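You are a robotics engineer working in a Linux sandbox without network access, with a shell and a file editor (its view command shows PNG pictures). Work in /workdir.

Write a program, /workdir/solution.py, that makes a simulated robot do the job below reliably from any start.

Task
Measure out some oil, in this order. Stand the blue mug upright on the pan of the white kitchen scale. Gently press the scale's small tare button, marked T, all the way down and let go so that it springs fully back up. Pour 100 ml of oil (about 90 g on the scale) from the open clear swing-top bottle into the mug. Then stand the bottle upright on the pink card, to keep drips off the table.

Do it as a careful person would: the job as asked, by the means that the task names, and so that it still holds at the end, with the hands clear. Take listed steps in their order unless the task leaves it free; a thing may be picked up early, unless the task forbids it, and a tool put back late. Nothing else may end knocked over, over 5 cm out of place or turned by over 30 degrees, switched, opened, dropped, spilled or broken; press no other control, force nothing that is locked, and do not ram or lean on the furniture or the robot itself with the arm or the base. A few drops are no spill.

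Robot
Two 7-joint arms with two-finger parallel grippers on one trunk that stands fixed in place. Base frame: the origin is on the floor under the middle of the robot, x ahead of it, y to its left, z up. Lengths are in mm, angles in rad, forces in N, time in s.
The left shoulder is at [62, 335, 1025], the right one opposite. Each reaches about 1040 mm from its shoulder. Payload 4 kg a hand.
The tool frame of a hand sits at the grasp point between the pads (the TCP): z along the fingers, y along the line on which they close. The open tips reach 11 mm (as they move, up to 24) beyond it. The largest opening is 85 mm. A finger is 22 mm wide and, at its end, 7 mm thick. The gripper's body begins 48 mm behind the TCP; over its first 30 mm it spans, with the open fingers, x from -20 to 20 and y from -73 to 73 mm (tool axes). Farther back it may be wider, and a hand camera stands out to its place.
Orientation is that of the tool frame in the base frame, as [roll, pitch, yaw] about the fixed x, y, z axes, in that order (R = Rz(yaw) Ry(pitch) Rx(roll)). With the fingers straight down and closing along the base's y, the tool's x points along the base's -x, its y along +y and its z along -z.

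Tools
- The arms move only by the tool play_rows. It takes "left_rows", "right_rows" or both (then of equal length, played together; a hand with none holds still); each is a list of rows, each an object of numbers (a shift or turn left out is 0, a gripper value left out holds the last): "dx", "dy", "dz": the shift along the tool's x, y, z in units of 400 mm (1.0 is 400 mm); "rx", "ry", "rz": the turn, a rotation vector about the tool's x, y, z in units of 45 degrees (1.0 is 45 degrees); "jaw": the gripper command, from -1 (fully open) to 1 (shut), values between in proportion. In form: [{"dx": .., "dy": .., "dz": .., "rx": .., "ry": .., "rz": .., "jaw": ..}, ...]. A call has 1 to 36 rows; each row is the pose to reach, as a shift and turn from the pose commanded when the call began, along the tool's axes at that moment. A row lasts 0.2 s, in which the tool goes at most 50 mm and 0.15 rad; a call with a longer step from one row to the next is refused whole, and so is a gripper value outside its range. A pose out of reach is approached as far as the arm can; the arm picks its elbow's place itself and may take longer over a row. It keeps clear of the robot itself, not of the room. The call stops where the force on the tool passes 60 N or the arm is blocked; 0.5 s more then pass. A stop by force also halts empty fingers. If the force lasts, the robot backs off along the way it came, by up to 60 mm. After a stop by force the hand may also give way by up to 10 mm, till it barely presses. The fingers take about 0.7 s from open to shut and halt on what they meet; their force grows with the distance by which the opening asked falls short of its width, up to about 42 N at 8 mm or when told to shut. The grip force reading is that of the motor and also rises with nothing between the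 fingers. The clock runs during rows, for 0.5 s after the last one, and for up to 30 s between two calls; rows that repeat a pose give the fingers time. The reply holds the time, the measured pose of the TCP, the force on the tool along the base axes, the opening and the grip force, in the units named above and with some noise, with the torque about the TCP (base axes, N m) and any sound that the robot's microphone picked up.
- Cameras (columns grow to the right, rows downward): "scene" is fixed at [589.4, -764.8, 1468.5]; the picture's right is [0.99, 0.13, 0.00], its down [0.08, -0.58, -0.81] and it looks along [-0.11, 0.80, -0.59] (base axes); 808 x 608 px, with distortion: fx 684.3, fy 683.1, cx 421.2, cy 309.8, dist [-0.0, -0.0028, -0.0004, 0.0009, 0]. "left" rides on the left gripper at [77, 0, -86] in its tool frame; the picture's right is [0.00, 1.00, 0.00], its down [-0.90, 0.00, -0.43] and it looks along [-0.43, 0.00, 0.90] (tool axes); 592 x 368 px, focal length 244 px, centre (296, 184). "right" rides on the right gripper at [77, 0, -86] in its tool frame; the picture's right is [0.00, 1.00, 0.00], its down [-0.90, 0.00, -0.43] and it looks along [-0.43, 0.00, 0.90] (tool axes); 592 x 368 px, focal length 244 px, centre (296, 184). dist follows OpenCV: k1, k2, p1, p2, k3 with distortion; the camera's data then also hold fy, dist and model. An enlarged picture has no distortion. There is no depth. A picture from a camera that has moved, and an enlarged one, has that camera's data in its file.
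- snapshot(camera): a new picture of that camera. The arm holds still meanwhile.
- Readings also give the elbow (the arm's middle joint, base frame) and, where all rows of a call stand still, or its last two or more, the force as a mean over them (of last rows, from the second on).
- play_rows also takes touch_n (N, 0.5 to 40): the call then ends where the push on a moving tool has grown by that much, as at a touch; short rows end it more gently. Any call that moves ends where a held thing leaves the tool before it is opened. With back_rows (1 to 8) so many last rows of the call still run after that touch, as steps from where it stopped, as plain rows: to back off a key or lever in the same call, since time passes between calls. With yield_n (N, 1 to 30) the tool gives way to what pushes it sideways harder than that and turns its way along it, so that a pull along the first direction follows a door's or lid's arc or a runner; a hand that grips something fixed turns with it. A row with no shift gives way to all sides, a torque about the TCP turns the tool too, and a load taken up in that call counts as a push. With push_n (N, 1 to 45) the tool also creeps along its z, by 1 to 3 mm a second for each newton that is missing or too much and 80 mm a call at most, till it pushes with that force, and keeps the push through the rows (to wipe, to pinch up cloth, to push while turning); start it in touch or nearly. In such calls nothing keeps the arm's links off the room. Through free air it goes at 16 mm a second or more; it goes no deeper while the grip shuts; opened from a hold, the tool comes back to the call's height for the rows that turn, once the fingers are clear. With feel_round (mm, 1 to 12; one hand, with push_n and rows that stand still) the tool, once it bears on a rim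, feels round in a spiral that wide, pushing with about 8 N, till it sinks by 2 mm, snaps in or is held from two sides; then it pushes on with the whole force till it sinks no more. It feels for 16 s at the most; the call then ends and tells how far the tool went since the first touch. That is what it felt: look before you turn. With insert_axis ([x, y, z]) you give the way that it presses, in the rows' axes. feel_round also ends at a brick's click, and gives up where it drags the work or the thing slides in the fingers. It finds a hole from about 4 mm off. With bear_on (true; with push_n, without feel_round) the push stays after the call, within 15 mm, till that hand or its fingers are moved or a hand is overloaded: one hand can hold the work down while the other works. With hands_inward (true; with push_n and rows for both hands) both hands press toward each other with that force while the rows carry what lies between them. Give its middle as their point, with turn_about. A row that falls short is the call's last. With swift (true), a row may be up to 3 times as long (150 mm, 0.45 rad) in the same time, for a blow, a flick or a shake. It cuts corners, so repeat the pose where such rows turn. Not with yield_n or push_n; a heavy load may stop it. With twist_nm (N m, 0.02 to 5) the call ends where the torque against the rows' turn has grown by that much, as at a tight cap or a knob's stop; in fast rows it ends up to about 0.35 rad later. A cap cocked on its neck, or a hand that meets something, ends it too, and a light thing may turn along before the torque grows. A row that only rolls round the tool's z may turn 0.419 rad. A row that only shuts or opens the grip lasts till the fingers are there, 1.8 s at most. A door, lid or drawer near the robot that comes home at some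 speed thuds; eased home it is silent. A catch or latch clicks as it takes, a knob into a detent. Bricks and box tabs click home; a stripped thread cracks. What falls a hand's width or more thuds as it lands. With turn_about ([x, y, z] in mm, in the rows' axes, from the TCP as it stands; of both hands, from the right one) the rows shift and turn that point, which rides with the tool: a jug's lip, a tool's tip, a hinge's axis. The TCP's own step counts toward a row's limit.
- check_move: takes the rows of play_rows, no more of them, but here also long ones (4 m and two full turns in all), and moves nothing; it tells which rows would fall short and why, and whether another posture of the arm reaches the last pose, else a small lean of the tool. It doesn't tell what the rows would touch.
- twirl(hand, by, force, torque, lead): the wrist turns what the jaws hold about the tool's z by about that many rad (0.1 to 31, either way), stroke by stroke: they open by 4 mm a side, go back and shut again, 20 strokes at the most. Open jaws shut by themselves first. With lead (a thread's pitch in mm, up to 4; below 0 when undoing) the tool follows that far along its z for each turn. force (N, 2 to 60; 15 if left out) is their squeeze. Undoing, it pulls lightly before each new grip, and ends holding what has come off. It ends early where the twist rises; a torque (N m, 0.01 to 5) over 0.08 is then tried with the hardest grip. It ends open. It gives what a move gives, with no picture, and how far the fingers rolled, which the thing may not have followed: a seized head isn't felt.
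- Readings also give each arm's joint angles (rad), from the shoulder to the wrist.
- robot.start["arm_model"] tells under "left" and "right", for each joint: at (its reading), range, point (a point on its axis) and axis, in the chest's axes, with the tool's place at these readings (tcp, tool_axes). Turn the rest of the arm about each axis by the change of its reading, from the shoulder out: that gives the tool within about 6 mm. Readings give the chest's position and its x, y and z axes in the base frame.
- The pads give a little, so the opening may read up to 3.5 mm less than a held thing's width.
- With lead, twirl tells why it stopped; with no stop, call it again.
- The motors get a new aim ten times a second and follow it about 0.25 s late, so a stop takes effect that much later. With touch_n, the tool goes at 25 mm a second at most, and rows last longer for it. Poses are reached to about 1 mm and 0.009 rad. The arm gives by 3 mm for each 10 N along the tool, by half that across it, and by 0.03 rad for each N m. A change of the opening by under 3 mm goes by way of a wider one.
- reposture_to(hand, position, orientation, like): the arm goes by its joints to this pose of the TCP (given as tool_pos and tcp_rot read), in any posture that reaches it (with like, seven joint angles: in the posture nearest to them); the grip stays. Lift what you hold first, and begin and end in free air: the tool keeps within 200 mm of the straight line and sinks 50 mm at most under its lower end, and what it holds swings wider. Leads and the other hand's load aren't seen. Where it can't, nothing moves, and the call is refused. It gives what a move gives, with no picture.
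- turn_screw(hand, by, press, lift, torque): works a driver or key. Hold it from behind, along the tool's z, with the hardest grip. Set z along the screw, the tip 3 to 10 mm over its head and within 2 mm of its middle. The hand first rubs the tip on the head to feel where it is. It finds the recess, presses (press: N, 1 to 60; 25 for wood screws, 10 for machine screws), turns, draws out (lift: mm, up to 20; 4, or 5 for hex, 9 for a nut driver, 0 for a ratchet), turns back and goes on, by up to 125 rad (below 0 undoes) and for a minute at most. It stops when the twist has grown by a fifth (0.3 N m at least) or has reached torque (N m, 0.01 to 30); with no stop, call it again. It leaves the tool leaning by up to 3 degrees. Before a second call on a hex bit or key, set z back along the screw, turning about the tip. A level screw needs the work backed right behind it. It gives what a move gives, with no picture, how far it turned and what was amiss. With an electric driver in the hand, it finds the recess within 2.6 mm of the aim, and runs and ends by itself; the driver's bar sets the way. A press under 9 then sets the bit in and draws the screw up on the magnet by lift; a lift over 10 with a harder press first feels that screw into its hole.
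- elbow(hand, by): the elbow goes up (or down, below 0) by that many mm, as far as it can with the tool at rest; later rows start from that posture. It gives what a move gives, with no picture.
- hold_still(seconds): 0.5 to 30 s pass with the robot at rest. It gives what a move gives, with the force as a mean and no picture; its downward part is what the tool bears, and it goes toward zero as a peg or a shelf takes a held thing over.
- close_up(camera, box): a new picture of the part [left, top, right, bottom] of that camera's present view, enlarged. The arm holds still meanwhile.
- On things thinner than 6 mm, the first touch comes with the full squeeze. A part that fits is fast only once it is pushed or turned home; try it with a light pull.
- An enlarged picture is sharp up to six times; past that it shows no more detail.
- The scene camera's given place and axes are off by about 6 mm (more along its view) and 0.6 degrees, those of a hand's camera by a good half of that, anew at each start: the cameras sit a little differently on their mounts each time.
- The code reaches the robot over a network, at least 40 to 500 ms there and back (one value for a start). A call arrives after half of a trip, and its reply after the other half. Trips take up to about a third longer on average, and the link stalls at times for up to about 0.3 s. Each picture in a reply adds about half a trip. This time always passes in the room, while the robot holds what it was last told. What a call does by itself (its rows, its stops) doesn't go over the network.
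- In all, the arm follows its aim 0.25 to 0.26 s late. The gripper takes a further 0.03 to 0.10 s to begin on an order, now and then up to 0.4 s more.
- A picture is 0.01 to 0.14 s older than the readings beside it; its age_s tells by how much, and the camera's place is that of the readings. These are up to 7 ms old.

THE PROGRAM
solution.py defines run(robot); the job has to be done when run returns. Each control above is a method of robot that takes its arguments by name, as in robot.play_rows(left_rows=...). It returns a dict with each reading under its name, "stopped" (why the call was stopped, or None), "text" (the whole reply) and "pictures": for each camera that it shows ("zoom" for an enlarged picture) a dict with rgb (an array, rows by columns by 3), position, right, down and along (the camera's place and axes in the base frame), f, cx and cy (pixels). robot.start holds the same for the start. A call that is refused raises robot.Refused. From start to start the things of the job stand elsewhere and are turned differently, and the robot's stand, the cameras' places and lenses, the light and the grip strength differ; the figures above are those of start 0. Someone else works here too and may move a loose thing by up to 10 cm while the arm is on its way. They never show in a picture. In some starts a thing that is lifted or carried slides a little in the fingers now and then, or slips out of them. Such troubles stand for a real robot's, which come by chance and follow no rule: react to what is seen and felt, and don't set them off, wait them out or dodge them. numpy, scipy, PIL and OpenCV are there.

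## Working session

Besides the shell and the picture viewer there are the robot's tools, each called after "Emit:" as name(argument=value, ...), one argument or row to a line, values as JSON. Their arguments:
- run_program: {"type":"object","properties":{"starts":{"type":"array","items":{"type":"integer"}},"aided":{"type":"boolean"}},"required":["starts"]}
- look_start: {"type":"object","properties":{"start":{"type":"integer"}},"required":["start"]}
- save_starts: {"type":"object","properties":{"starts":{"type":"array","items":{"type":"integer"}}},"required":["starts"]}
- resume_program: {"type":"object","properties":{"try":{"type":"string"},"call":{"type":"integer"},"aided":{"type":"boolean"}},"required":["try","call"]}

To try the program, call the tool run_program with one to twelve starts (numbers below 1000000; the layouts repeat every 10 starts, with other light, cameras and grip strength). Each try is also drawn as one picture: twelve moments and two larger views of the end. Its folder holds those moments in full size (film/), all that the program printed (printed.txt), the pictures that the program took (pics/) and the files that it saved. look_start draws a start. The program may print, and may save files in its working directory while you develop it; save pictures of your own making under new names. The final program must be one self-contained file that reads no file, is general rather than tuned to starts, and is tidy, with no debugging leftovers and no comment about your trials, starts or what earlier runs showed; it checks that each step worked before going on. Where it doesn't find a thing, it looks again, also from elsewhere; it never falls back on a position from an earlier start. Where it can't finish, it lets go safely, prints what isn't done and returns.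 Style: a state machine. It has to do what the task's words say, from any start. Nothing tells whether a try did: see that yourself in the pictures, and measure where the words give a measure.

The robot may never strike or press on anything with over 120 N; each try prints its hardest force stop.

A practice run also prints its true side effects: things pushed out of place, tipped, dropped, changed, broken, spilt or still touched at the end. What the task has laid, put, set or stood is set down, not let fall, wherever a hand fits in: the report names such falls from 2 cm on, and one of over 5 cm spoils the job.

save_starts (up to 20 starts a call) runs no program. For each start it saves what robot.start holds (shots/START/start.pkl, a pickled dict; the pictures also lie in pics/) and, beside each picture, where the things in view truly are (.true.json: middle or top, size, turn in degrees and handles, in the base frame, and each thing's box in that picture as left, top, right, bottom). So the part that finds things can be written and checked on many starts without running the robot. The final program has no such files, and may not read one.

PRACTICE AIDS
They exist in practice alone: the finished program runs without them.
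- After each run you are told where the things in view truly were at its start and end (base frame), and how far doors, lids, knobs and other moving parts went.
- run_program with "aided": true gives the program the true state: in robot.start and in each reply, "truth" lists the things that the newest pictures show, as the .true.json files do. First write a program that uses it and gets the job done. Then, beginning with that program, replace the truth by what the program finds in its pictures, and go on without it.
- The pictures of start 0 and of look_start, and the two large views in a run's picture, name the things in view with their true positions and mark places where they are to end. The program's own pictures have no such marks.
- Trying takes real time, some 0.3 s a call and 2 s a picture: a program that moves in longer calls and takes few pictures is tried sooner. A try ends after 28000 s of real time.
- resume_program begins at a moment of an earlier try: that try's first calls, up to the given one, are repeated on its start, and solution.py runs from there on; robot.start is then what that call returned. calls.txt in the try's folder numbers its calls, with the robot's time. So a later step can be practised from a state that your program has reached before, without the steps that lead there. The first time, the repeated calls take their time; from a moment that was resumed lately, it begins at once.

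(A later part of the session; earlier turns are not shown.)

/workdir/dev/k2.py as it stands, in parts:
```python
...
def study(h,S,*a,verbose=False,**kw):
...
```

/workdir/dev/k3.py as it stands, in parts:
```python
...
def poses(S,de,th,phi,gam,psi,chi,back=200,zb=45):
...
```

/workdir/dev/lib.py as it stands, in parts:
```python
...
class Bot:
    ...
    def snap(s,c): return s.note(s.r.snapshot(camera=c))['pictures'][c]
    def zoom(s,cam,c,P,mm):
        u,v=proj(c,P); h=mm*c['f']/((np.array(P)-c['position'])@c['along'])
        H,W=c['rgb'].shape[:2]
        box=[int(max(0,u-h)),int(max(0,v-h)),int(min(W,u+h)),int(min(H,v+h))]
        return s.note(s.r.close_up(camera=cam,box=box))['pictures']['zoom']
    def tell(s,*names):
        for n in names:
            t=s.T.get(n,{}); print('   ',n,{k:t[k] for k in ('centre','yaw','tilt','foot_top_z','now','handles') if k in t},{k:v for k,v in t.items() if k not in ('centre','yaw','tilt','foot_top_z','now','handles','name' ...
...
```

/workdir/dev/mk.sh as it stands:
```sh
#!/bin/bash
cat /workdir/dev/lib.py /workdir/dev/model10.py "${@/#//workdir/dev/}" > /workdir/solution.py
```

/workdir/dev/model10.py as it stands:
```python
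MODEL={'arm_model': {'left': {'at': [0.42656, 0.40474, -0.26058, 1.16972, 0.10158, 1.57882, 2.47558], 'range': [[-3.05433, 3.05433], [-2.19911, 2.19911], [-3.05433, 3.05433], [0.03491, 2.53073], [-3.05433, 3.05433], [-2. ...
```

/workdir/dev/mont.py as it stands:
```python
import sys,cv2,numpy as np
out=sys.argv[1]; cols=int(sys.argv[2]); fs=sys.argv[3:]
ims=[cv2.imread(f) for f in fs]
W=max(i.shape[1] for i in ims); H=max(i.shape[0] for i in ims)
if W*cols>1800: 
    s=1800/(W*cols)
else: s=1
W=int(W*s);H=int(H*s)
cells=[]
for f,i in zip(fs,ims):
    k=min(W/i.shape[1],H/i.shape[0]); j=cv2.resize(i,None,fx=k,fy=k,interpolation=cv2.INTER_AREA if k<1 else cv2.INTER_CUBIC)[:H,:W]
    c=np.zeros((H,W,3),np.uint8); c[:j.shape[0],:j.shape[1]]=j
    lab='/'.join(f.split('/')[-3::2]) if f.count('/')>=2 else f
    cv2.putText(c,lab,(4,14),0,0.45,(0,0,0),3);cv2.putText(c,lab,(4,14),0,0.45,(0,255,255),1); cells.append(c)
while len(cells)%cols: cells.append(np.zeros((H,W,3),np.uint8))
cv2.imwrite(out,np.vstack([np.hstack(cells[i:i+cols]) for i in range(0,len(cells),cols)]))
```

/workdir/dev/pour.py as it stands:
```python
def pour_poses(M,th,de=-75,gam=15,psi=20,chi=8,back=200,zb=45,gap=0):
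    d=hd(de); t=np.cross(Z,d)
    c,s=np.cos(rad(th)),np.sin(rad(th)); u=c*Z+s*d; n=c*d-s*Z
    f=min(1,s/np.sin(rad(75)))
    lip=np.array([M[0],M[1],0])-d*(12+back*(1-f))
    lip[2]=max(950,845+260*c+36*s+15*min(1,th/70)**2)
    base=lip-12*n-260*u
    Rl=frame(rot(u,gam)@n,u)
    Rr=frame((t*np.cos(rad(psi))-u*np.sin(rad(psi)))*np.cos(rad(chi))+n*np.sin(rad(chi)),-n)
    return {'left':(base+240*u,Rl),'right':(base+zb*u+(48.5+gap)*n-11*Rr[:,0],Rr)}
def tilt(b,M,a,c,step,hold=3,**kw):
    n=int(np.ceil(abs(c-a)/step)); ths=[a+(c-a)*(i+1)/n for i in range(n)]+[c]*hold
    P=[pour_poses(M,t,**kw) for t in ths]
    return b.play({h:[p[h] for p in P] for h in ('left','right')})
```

View /workdir/tmp/a.png

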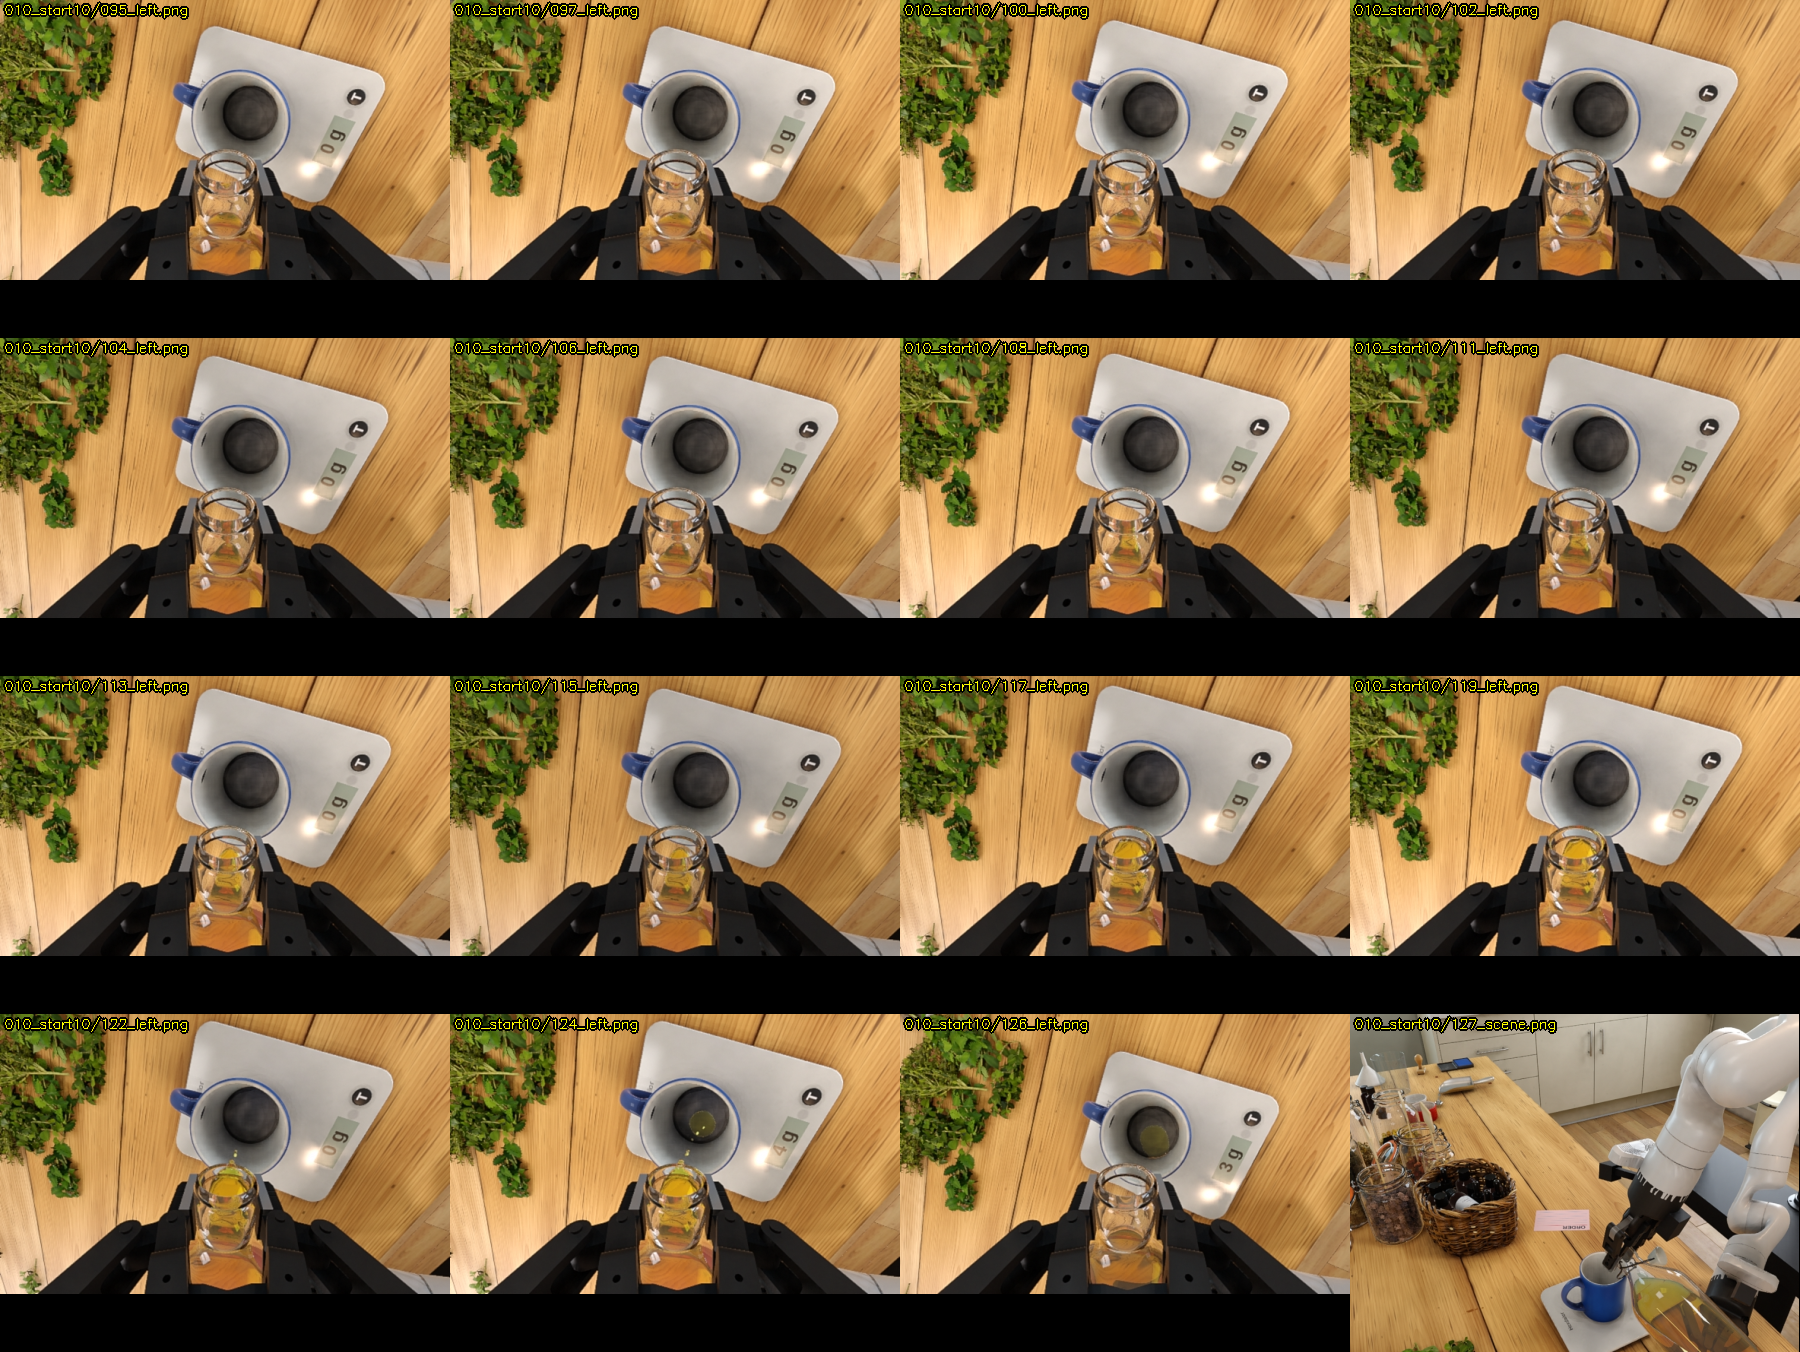

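```bash
cd /workdir; tail -8 runs/010_start10/calls.txt
cat > dev/e8.py <<'E'
def run(robot):
    b=Bot(robot); b.model=MODEL
    M=np.array([617,100,0]); b.cmd=pour_poses(M,85)
    D=np.array([514,102,818])
    th=85
    c=b.snap('left')
    for t in (86,87,88):
        tilt(b,M,th,t,1,hold=0); th=t
        for k in range(5):
            z=b.zoom('left',c,D,50); print(t,b.last['t'],z['rgb'].shape)
            time.sleep(1.5)
        c=b.snap('left'); b.tell('swing-top bottle')
    b.snap('scene')
    tilt(b,M,th,82,2,hold=0)
    for k in range(3):
        z=b.zoom('left',c,D,50); print(t,b.last['t']); time.sleep(1)
    tilt(b,M,82,72,2); b.snap('left'); b.snap('scene')
E
dev/mk.sh pour.py e8.py
```

```text
95 175.9 s snapshot
96 177.0 s play_rows
97 177.1 s snapshot
98 179.8 s hold_still
99 179.9 s snapshot
100 182.2 s play_rows
101 182.3 s snapshot
102 182.5 s snapshot
```

Emit:
resume_program(
  try="010_start10",
  call=99,
  aided=true,
)

```text
start 10: the program ran to its end; ended at 215 s after 30 calls; force stops 0; side effects: oil flask tipped; oil flask is still touched; picture: runs/011_start10/film.png
truly, at the start (base frame, mm): mug middle [422.0, -268.0, 847.0], turned 123.0 degrees; kitchen scale pan top [618.0, 100.0, 818.0], turned -90.0 degrees; kitchen scale tare button middle [514.0, 45.0, 819.0], slid to -0.0 (shut 0.0, open 2.0); swing-top bottle middle [809.0, -47.0, 930.0], turned 7.0 degrees; order card middle [572.0, -176.0, 800.0], turned -26.0 degrees; kitchen scale middle [600.0, 100.0, 809.0], turned -90.0 degrees; bottle stopper middle [782.0, -21.0, 996.0], turned to 115.0 degrees (shut 0.0, open 115.0); wire lever middle [824.0, -62.0, 1017.0], turned to 0.1 degrees (shut 34.0, open 0.0); bottle cap middle [707.0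, -245.0, 913.0], turned 3.0 degrees; dropper cap middle [705.0, -203.0, 875.0], turned -117.0 degrees; dropper cap middle [733.0, -178.0, 875.0], turned -134.0 degrees
truly, at the end (base frame, mm): mug middle [637.0, 99.0, 865.0], turned -5.0 degrees; kitchen scale pan top [618.0, 100.0, 818.0], turned -90.0 degrees; kitchen scale tare button middle [514.0, 45.0, 819.0], slid to -0.0 (shut 0.0, open 2.0); swing-top bottle middle [583.0, 239.0, 946.0], turned 12.0 degrees; order card middle [572.0, -176.0, 800.0], turned -26.0 degrees; wire lever middle [614.0, 156.0, 957.0], turned to 0.7 degrees (shut 34.0, open 0.0); bottle stopper middle [577.0, 184.0, 998.0], turned to 115.0 degrees (shut 0.0, open 115.0); kitchen scale middle [600.0, 100.0, 809.0], turned -90.0 degrees; candle snuffer middle [548.0, 530.0, 818.0], turned 2.0 degrees; tool drawer middle [601.0, 70.0, 678.0], slid to 0.0 (shut 0.0, open 310.0); oregano sprig middle [867.0, 103.0, 810.0], turned 90.0 degrees; dropper cap middle [733.0, -178.0, 875.0], turned -134.0 degrees; dropper cap middle [705.0, -203.0, 875.0], turned -117.0 degrees; dropper bottle middle [733.0, -178.0, 853.0], turned -134.0 degrees; mint sprig middle [930.0, 318.0, 810.0], turned 90.0 degrees; mint sprig middle [932.0, 184.0, 810.0], turned -90.0 degrees
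truly, parts that move: kitchen scale tare button slides from 0 (shut) to 2 (open) mm: -0 at the start, -0 to -0 on the way, -0 at the end; bottle stopper turns from 0 (shut) to 115 (open) degrees: 115 at the start, 115 to 115 on the way, 115 at the end; wire lever turns from 34 (shut) to 0 (open) degrees: 0.1 at the start, 0.1 to 0.9 on the way, 0.7 at the end; tool drawer slides from 0 (shut) to 310 (open) mm: 0 at the start, 0 to 0 on the way, 0 at the end
86 180.8 (368, 592, 3)
86 180.8 (368, 592, 3)
86 180.8 (368, 592, 3)
86 180.8 (368, 592, 3)
86 180.8 (368, 592, 3)
    swing-top bottle {'centre': [581.0, 237.0, 948.0], 'yaw': 13.0, 'tilt': 83, 'foot_top_z': [877.0, 1019.0]} {}
87 190.1 (368, 592, 3)
87 190.1 (368, 592, 3)
87 190.1 (368, 592, 3)
87 190.1 (368, 592, 3)
87 190.1 (368, 592, 3)
    swing-top bottle {'centre': [581.0, 238.0, 950.0], 'yaw': 13.0, 'tilt': 84, 'foot_top_z': [882.0, 1018.0]} {}
88 199.4 (368, 592, 3)
88 199.4 (368, 592, 3)
88 199.4 (368, 592, 3)
88 199.4 (368, 592, 3)
88 199.4 (368, 592, 3)
    swing-top bottle {'centre': [581.0, 237.0, 954.0], 'yaw': 13.0, 'tilt': 85, 'foot_top_z': [890.0, 1019.0]} {}
88 209.4
88 209.4
88 209.4
```

```bash
cd /workdir; tail -31 runs/011_start10/calls.txt | tr '\n' ';'; python dev/mont.py tmp/a.png 5 $(ls runs/011_start10/pics/*.png | tail -25); cat $(ls runs/011_start10/pics/*zoom.json | tail -1)
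```

```text
99 179.7 s snapshot;100 179.9 s snapshot;101 180.8 s play_rows;102 180.9 s close_up;103 182.6 s close_up;104 184.2 s close_up;105 185.9 s close_up;106 187.6 s close_up;107 189.2 s snapshot;108 190.1 s play_rows;109 190.2 s close_up;110 191.9 s close_up;111 193.6 s close_up;112 195.2 s close_up;113 196.9 s close_up;114 198.6 s snapshot;115 199.4 s play_rows;116 199.6 s close_up;117 201.2 s close_up;118 202.9 s close_up;119 204.6 s close_up;120 206.2 s close_up;121 207.9 s snapshot;122 208.1 s snapshot;123 209.4 s play_rows;124 209.5 s close_up;125 210.7 s close_up;126 211.8 s close_up;127 215.1 s play_rows;128 215.2 s snapshot;129 215.4 s snapshot;{"position": [604.1, 63.9, 1055.4], "right": [-0.9239, -0.2839, -0.2564], "down": [-0.3536, 0.8897, 0.2889], "along": [0.1461, 0.3576, -0.9224], "f": 800.4, "cx": -187.0, "cy": 243.1, "age_s": 0.13}
```

View /workdir/tmp/a.png

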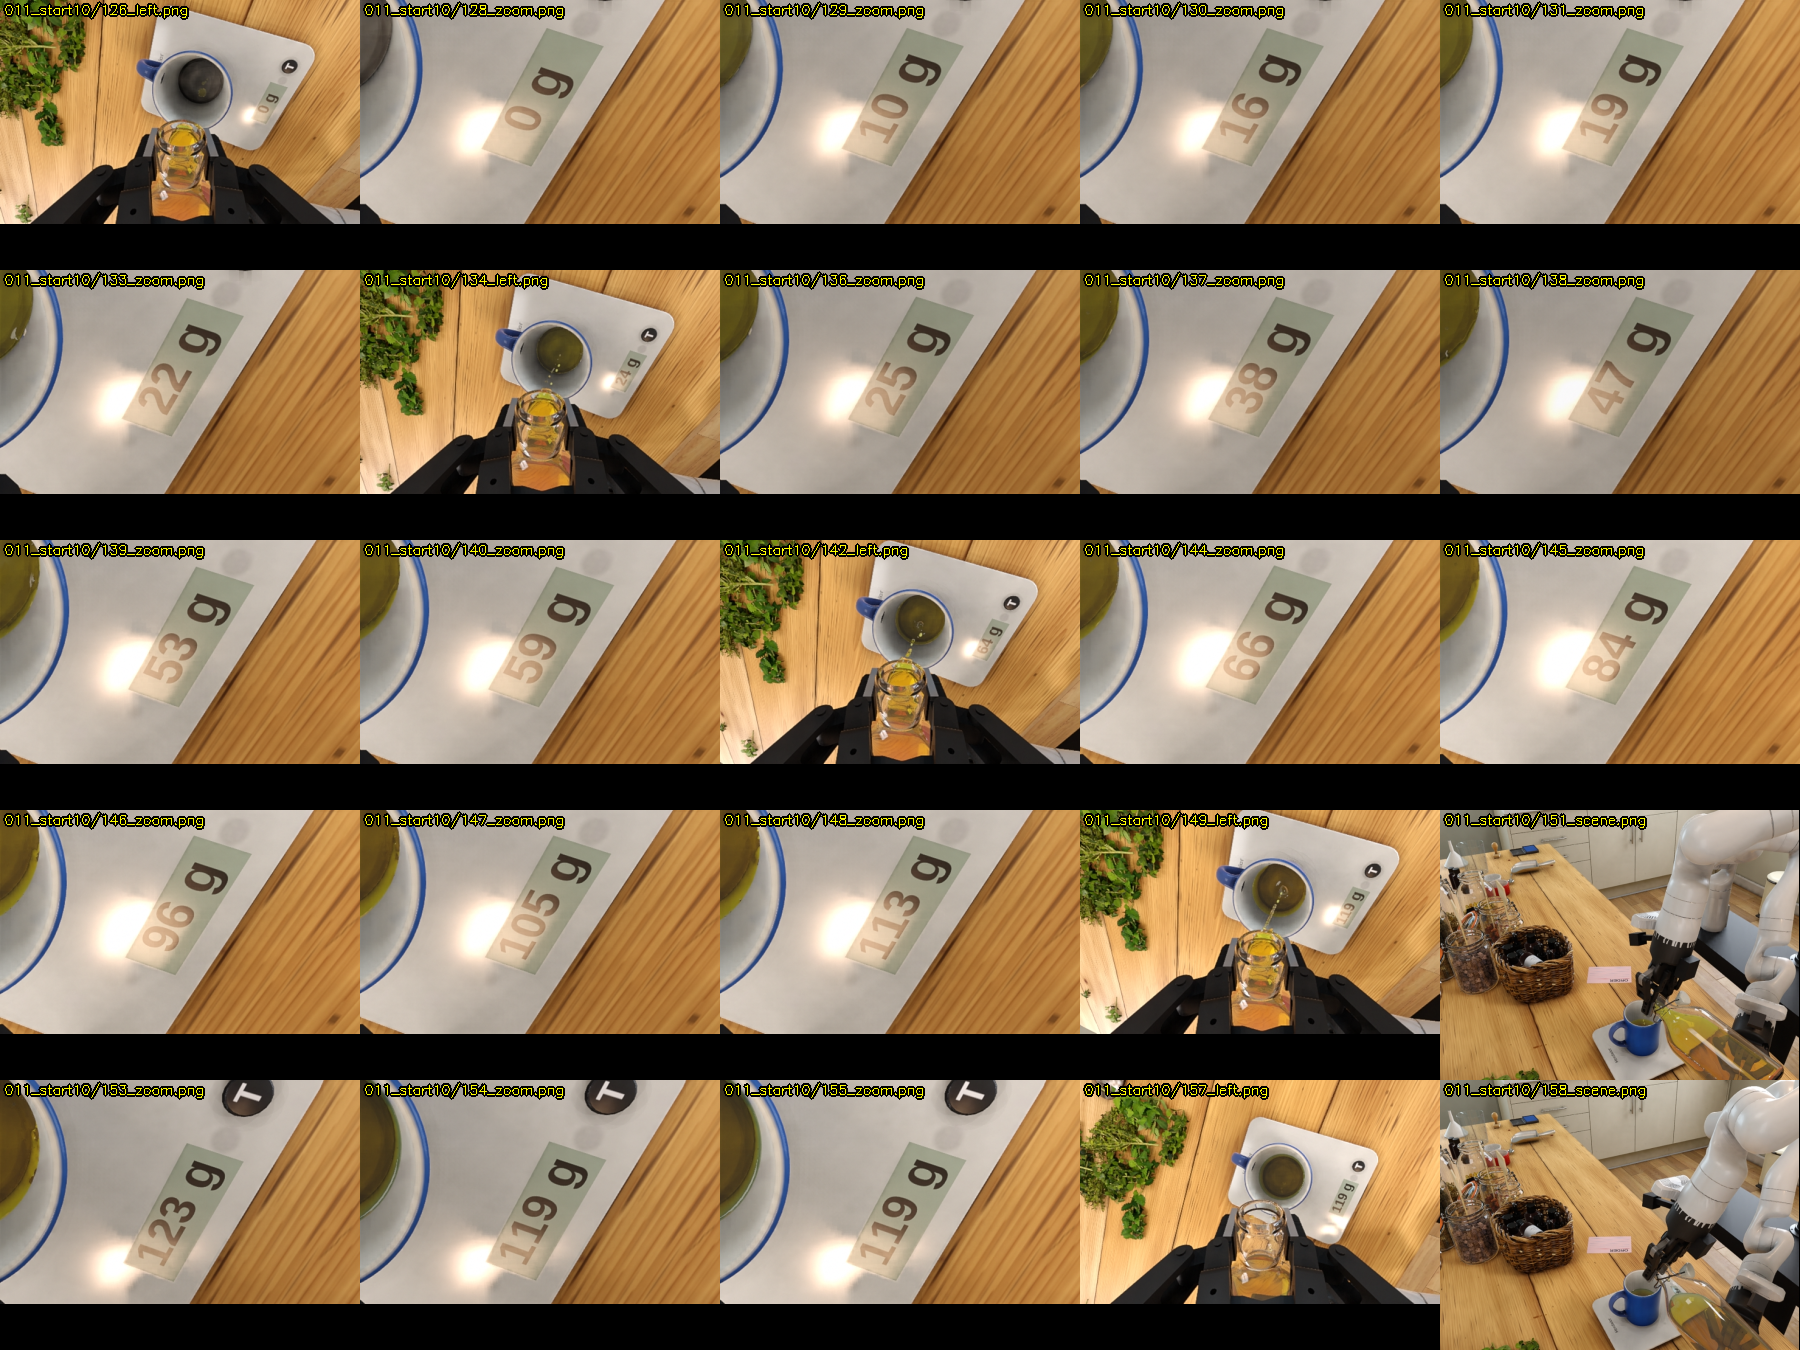

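```bash
cd /workdir; cat > dev/k4.py <<'E'
exec(open('/workdir/dev/k2.py').read().split("if __name__")[0])
for S in ((500,50),(500,100),(600,100),(550,150)):
    for de in (60,75):
        for phi,gam in ((0,0),(0,-15),(0,-30)):
            print(S,de,'R',phi,gam,study('right',S,de,phi,gam,35,10),flush=True)
        for psi,chi in ((20,8),):
            print(S,de,'L',psi,chi,study('left',S,de,0,0,psi,chi),flush=True)
E
time python dev/k4.py
```

```text
(500, 50) 60 R 0 0 none
(500, 50) 60 R 0 -15 none
(500, 50) 60 R 0 -30 none
(500, 50) 60 L 20 8 m=0.16 j=((5), (3)) step=0.12 q88=[ 0.95  1.02 -0.09  2.36 -0.14 -1.67  0.08] q0=[ 1.64  0.98  0.54  2.25 -0.77 -0.9   1.29] el=[ 274.   43. 1246.] [  42.  -20. 1258.]
(500, 50) 75 R 0 0 m=0.36 j=((22), (3)) step=0.15 q88=[ 0.67  0.66  0.05  1.19 -0.06  1.27  0.69] q0=[-1.17  1.19 -1.29  2.17 -0.96  0.59  2.44] el=[ 265. -174. 1357.] [ 202. -691. 1188.]
(500, 50) 75 R 0 -15 m=0.11 j=((22), (3)) step=0.24 q88=[ 1.05  0.59  0.48  1.41 -0.08  1.01  0.67] q0=[-1.22  1.45 -1.57  2.42  0.49 -0.17  1.  ] el=[ 182. -128. 1373.] [ 190. -726. 1083.]
(500, 50) 75 R 0 -30 none
(500, 50) 75 L 20 8 m=0.38 j=((5), (3)) step=0.14 q88=[ 1.04  1.   -0.14  2.14 -0.52 -1.47  0.14] q0=[ 1.76  1.08  0.74  1.95 -1.38 -0.55  1.71] el=[ 245.   29. 1253.] [  -3.  -38. 1218.]
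(500, 100) 60 R 0 0 none
(500, 100) 60 R 0 -15 none
(500, 100) 60 R 0 -30 none
(500, 100) 60 L 20 8 m=0.06 j=((8), (3)) step=0.12 q88=[ 0.31  1.34 -0.81  2.47  0.12 -1.8   0.89] q0=[ 1.25  0.92  0.08  2.38 -0.77 -1.29  1.46] el=[ 452.  214. 1125.] [ 171.   15. 1280.]
(500, 100) 75 R 0 0 m=0.31 j=((22), (3)) step=0.17 q88=[ 0.87  0.75  0.34  1.04 -0.26  1.36  0.74] q0=[-1.07  1.35 -1.46  2.22 -0.98  0.29  2.46] el=[ 251. -114. 1331.] [ 248. -694. 1123.]
(500, 100) 75 R 0 -15 m=0.06 j=((22), (3)) step=0.14 q88=[ 0.32  0.95 -1.23  1.22  1.14  1.51 -0.12] q0=[-1.02  1.18 -1.33  2.47  0.82 -0.55  0.6 ] el=[ 384. -231. 1274.] [ 252. -666. 1190.]
(500, 100) 75 R 0 -30 none
(500, 100) 75 L 20 8 m=0.24 j=((6), (3)) step=0.11 q88=[ 0.97  1.01 -0.13  2.28 -0.44 -1.59  0.08] q0=[ 1.72  1.05  0.71  2.11 -1.14 -0.63  1.46] el=[ 266.   41. 1251.] [  12.  -33. 1232.]
(600, 100) 60 R 0 0 m=0.19 j=((22), (3)) step=0.19 q88=[ 0.71  0.99  0.32  0.55 -0.28  1.6   0.5 ] q0=[-0.93  1.42 -1.54  2.34  0.25 -0.37  1.21] el=[ 331. -105. 1255.] [ 298. -670. 1094.]
(600, 100) 60 R 0 -15 none
(600, 100) 60 R 0 -30 none
(600, 100) 60 L 20 8 m=0.27 j=((9), (3)) step=0.12 q88=[-1.8  -1.37 -2.07  2.25  0.07 -1.67 -1.  ] q0=[-1.72 -1.09 -2.34  2.2  -0.24 -0.92  0.9 ] el=[ 142.  -76. 1101.] [ 101.  -43. 1216.]
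(600, 100) 75 R 0 0 m=0.41 j=((0), (5)) step=0.17 q88=[ 0.69  1.02  0.35  0.49 -0.32  1.63  0.78] q0=[-0.88  1.16 -1.18  1.9  -1.07  0.64  2.45] el=[ 340. -106. 1245.] [ 297. -630. 1199.]
(600, 100) 75 R 0 -15 m=0.37 j=((22), (3)) step=0.17 q88=[ 0.9   0.86  0.49  0.9  -0.19  1.25  0.74] q0=[-0.95  1.49 -1.58  2.16  0.16 -0.16  1.34] el=[ 263.  -83. 1298.] [ 293. -678. 1065.]
(600, 100) 75 R 0 -30 m=0.15 j=((22), (3)) step=0.17 q88=[ 1.13  0.81  0.64  1.16 -0.04  0.94  0.59] q0=[-0.79  1.06 -1.19  2.38  0.5  -0.87  0.72] el=[ 198.  -56. 1313.] [ 311. -594. 1235.]
(600, 100) 75 L 20 8 m=0.42 j=((6), (3)) step=0.10 q88=[ 0.64  1.02 -0.26  2.09 -0.2  -1.41  0.26] q0=[ 1.46  1.06  0.68  1.96 -0.92 -0.62  1.44] el=[ 351.  122. 1247.] [ 107.  -35. 1228.]
(550, 150) 60 R 0 0 m=0.03 j=((22), (3)) step=0.18 q88=[ 0.82  0.96  0.29  0.62 -0.25  1.56  0.4 ] q0=[-0.73  1.18 -1.33  2.5   0.45 -0.78  0.9 ] el=[ 300.  -83. 1266.] [ 341. -595. 1192.]
(550, 150) 60 R 0 -15 none
(550, 150) 60 R 0 -30 none
(550, 150) 60 L 20 8 m=0.05 j=((10), (3)) step=0.11 q88=[ 0.01  1.34 -0.81  2.47  0.31 -1.57  0.95] q0=[ 0.73  0.96 -0.28  2.43 -0.56 -1.55  1.7 ] el=[ 469.  332. 1125.] [ 321.  104. 1266.]
(550, 150) 75 R 0 0 m=0.41 j=((22), (6)) step=0.18 q88=[ 0.8   0.98  0.32  0.57 -0.28  1.59  0.68] q0=[-0.87  1.35 -1.44  2.09 -1.19  0.26  2.64] el=[ 307.  -82. 1258.] [ 314. -651. 1123.]
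(550, 150) 75 R 0 -15 m=0.20 j=((22), (3)) step=0.19 q88=[ 1.    0.85  0.45  0.9  -0.14  1.27  0.61] q0=[-0.81  1.17 -1.3   2.33  0.71 -0.6   0.64] el=[ 236.  -65. 1300.] [ 317. -615. 1196.]
(550, 150) 75 R 0 -30 none
(550, 150) 75 L 20 8 m=0.20 j=((5), (3)) step=0.10 q88=[ 0.69  1.02 -0.19  2.31 -0.21 -1.63  0.16] q0=[ 1.48  1.    0.61  2.18 -0.85 -0.79  1.31] el=[ 339.  106. 1246.] [  98.  -25. 1248.]
real	0m42.578s
user	0m40.556s
sys	0m0.512s
```

```bash
mkdir -p /workdir/src; cd /workdir; cat > src/a_head.py <<'E'
"""Measure out 100 ml of oil: mug on the scale, tare, pour, bottle on the card.

The right hand stands the mug on the pan and the left hand presses the tare
button. The full bottle is too heavy to tilt by its neck alone, so the right hand
brings it to the scale's left, the left hand takes its neck, and the right hand
props its body while the left hand's camera reads the display.

Lengths are in mm, forces in N and angles in degrees; joint angles are in rad.
"""
import itertools
import time
import warnings
from typing import NamedTuple

import cv2
import numpy as np
from scipy import ndimage, optimize, sparse
from scipy.sparse.csgraph import dijkstra
from scipy.spatial.transform import Rotation

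warnings.filterwarnings("ignore", message="Gimbal lock")

UP = np.array([0.0, 0.0, 1.0])
SIDES = ("left", "right")


class Trouble(Exception):
    """A step did not go as it should."""


class Slipped(Trouble):
    """A held thing has left the fingers."""


E
cat > src/b_geom.py <<'E'
# ---------------------------------------------------------------- geometry

def unit(vector):
    vector = np.asarray(vector, float)
    return vector / np.linalg.norm(vector)


def sin(degrees):
    return np.sin(np.radians(degrees))


def cos(degrees):
    return np.cos(np.radians(degrees))


def level(heading):
    """The level unit vector with this heading."""
    return np.stack([cos(heading), sin(heading), 0.0 * np.asarray(heading)], axis=-1)


def heading_of(vector):
    return float(np.degrees(np.arctan2(vector[1], vector[0])))


def wrapped(degrees):
    return (degrees + 180.0) % 360.0 - 180.0


def at_height(point, z):
    return np.array([point[0], point[1], z], float)


def apart(a, b):
    """The distance of two points, seen from above."""
    return float(np.hypot(a[0] - b[0], a[1] - b[1]))


def axes(z, x):
    """Tool axes with the fingers along z and the camera on the side of x."""
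    z = unit(z)
    x = unit(x - z * (x @ z))
    return np.column_stack([x, np.cross(z, x), z])


def leaning(heading, lean, camera=1):
    """Fingers down and leaning toward the heading; the camera ahead (1) or behind (-1)."""
    return axes(level(heading) * sin(lean) - UP * cos(lean), camera * level(heading))


def lying(heading):
    """Fingers level along the heading, the camera on top."""
    return axes(level(heading), UP)


class Pose(NamedTuple):
    p: np.ndarray
    R: np.ndarray

    def shifted(self, shift):
        return Pose(self.p + shift, self.R)

    def raised(self, mm):
        return self.shifted(UP * mm)

    def backed(self, mm):
        return self.shifted(-self.R[:, 2] * mm)

    def turn_to(self, other):
        return Rotation.from_matrix(self.R.T @ other.R).as_rotvec()

    def line_to(self, other, step=30.0, turn=6.0):
        """Evenly spaced poses up to the other one, this one left out."""
        whole = self.turn_to(other)
        count = int(np.ceil(max(1, np.linalg.norm(other.p - self.p) / step,
                                np.degrees(np.linalg.norm(whole)) / turn)))
        return [Pose(self.p + (other.p - self.p) * share,
                     self.R @ Rotation.from_rotvec(whole * share).as_matrix())
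                for share in np.arange(1, count + 1) / count]


class View:
    """A picture with its camera."""

    def __init__(self, picture):
        self.rgb = np.ascontiguousarray(picture["rgb"], np.uint8)
        self.position = np.asarray(picture["position"], float)
        self.R = np.column_stack([picture[key] for key in ("right", "down", "along")])
        self.K = np.array([[picture["f"], 0, picture["cx"]],
                           [0, picture.get("fy", picture["f"]), picture["cy"]],
                           [0, 0, 1]], float)
        if picture.get("dist") is not None:
            self.rgb = cv2.undistort(self.rgb, self.K, np.asarray(picture["dist"], float))

    def pixels(self, points):
        """Columns and rows at which these points appear."""
        seen = (np.asarray(points, float) - self.position) @ self.R @ self.K.T
        return seen[..., :2] / np.maximum(seen[..., 2:], 1e-6)

    def sample(self, image, points):
        """An image of this view's size at a grid of points; NaN outside it."""
        grid = np.clip(self.pixels(points) - 0.5, -9, 9999).astype(np.float32)
        return cv2.remap(np.asarray(image, np.float32), grid, None, cv2.INTER_LINEAR,
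                         borderValue=(np.nan,) * 4)


E
cat > src/c_arm.py <<'E'
# ---------------------------------------------------------------- the robot

class Arm:
    """The kinematics of one arm."""

    def __init__(self, start, side):
        model = start["arm_model"][side]
        chest = np.array(start["chest axes"]).T
        origin = np.array(start["chest position"])
        self.zero = np.array(model["at"])
        self.low, self.high = np.array(model["range"]).T
        self.points = np.array(model["point"]) @ chest.T + origin
        self.axes = np.array([unit(chest @ axis) for axis in model["axis"]])
        self.tool = Pose(chest @ model["tcp"] + origin,
                         Rotation.from_matrix(chest @ np.array(model["tool_axes"]).T).as_matrix())

    def forward(self, joints):
        """The tool's pose and the Jacobian, with 300 mm counted as one radian."""
        turns = Rotation.from_rotvec(self.axes * (joints - self.zero)[:, None]).as_matrix()
        R, shift = np.eye(3), np.zeros(3)
        points, directions = np.zeros((7, 3)), np.zeros((7, 3))
        for i, turn in enumerate(turns):
            points[i], directions[i] = R @ self.points[i] + shift, R @ self.axes[i]
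            R = R @ turn
            shift = points[i] - R @ self.points[i]
        pose = Pose(R @ self.tool.p + shift, R @ self.tool.R)
        return pose, np.vstack([np.cross(directions, pose.p - points).T / 300, directions.T])

    def solve(self, pose, like):
        """Joint angles near the given ones that reach the pose, or None."""
        joints = np.array(like, float)
        for _ in range(30):
            now, jacobian = self.forward(joints)
            error = np.r_[(pose.p - now.p) / 300, now.R @ now.turn_to(pose)]
            if np.linalg.norm(error) < 2e-3:
                return joints
            step = jacobian.T @ np.linalg.solve(jacobian @ jacobian.T + 1e-3 * np.eye(6), error)
            joints = np.clip(joints + step * min(1, 0.5 / np.abs(step).max()), self.low, self.high)
        return None

    def room(self, poses, like):
        """How far, in rad, the joints stay from their limits and a straight elbow; -1 out of reach."""
        least = np.inf
        for pose in poses:
            like = self.solve(pose, like)
            if like is None:
                return -1.0
            least = min(least, (like - self.low).min(), (self.high - like).min(), abs(like[3]) - 0.3)
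        return least


class Rig:
    """The robot, with the newest readings and the poses its hands were last told."""

    MOST_ROWS = 36

    def __init__(self, robot):
        self.robot = robot
        self.readings = robot.start
        self.arms = {side: Arm(robot.start, side) for side in SIDES}
        self.told = {side: self.pose(side) for side in SIDES}

    def call(self, name, **arguments):
        try:
            reply = getattr(self.robot, name)(**arguments)
        except self.robot.Refused as refusal:
            raise Trouble(f"{name} was refused: {refusal}") from refusal
        if "left_tool_pos" in reply:
            self.readings = reply
        return reply

    def read(self, side, name):
        return np.array(self.readings[f"{side}_{name}"], float)

    def pose(self, side):
        return Pose(self.read(side, "tool_pos"),
                    Rotation.from_euler("xyz", self.read(side, "tcp_rot")).as_matrix())

    def force(self, side, seconds=1.0):
        """The mean force on a resting hand."""
        self.call("hold_still", seconds=seconds)
        return self.read(side, "mean force")

    def rows(self, side, poses, jaw):
        origin = self.told[side]
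        grip = {} if jaw is None else {"jaw": jaw}
        return [dict(zip(("dx", "dy", "dz", "rx", "ry", "rz"),
                         np.r_[origin.R.T @ (pose.p - origin.p) / 400,
                               origin.turn_to(pose) / (np.pi / 4)].tolist()), **grip)
                for pose in poses]

    def play(self, paths, jaw=None, give=10.0, **options):
        """Play a path for one hand or both; True if a touch that was asked for ended it."""
        for first in range(0, max(map(len, paths.values())), self.MOST_ROWS):
            parts = {side: path[first:first + self.MOST_ROWS] for side, path in paths.items()}
            rows = {f"{side}_rows": self.rows(side, part, jaw) for side, part in parts.items()}
            stopped = self.call("play_rows", **rows, **options)["stopped"]
            short = []
            for side, part in parts.items():
                self.told[side], now = part[-1], self.pose(side)
                if (stopped or np.linalg.norm(now.p - part[-1].p) > give
                        or np.linalg.norm(now.turn_to(part[-1])) > 0.07):
                    self.told[side] = now
                    short.append(side)
            if stopped and "as much as was asked" in stopped:
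                return True
            if stopped:
                raise Trouble(stopped)
            if short:
                raise Trouble(f"the {short[0]} hand fell short of its aim")
        return False

    def move(self, side, pose, step=30.0, settle=1, **options):
        path = self.told[side].line_to(pose, step)
        return self.play({side: path + [pose] * settle}, **options)

    def move_both(self, poses):
        paths = {side: self.told[side].line_to(pose) for side, pose in poses.items()}
        length = max(map(len, paths.values())) + 2
        self.play({side: path + path[-1:] * (length - len(path)) for side, path in paths.items()})

    def grip(self, side, jaw):
        self.play({side: [self.told[side]]}, jaw=jaw)

    def reposture(self, side, pose, like):
        joints = self.arms[side].solve(pose, like)
        reply = self.call("reposture_to", hand=side, position=pose.p.tolist(),
                          orientation=Rotation.from_matrix(pose.R).as_euler("xyz").tolist(),
                          like=[float(angle) for angle in (like if joints is None else joints)])
        self.told[side] = pose
        if reply["stopped"] or np.linalg.norm(self.pose(side).p - pose.p) > 10:
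            self.told[side] = self.pose(side)
            raise Trouble(f"the {side} arm did not get to its new posture")

    def look(self, camera):
        return View(self.call("snapshot", camera=camera)["pictures"][camera])


E
cat > dev/s1.py <<'E'
import json
def run(robot):
    rig=Rig(robot); T={}
    def look(c):
        r=rig.call('snapshot',camera=c)
        for t in r.get('truth',[]): T[t['name']]=t
    try: rig.move_both({s:Pose(np.array([380,y,1230.]),rig.told[s].R) for s,y in (('left',330),('right',-330))})
    except Trouble as e: print(e)
    near,far=leaning(0,35),leaning(0,45)
    P=lambda x,y,z,R:Pose(np.array([x,y,z],float),R)
    rig.reposture('right',P(300,-330,1180,near),[0,-0.3,0,1.7,0,1.1,0])
    rig.reposture('left',P(300,170,1180,near),[0.5,-0.3,0,1.7,0,1.1,0])
    for l,r,x,z,R in ((170,-330,300,1180,near),(250,-250,300,1180,near),(250,-250,600,1250,far),(170,-330,600,1250,far)):
        rig.move_both({'left':P(x,l,z,R),'right':P(x,r,z,R)})
        for s in SIDES:
            look(s); print(s,rig.read(s,'joint angles'),rig.read(s,'tool_pos'))
    look('scene')
    json.dump(T,open('truth.json','w'))
E
cat src/a_head.py src/b_geom.py src/c_arm.py dev/s1.py > solution.py; python -c "import solution"
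```

```text
(no output)
```

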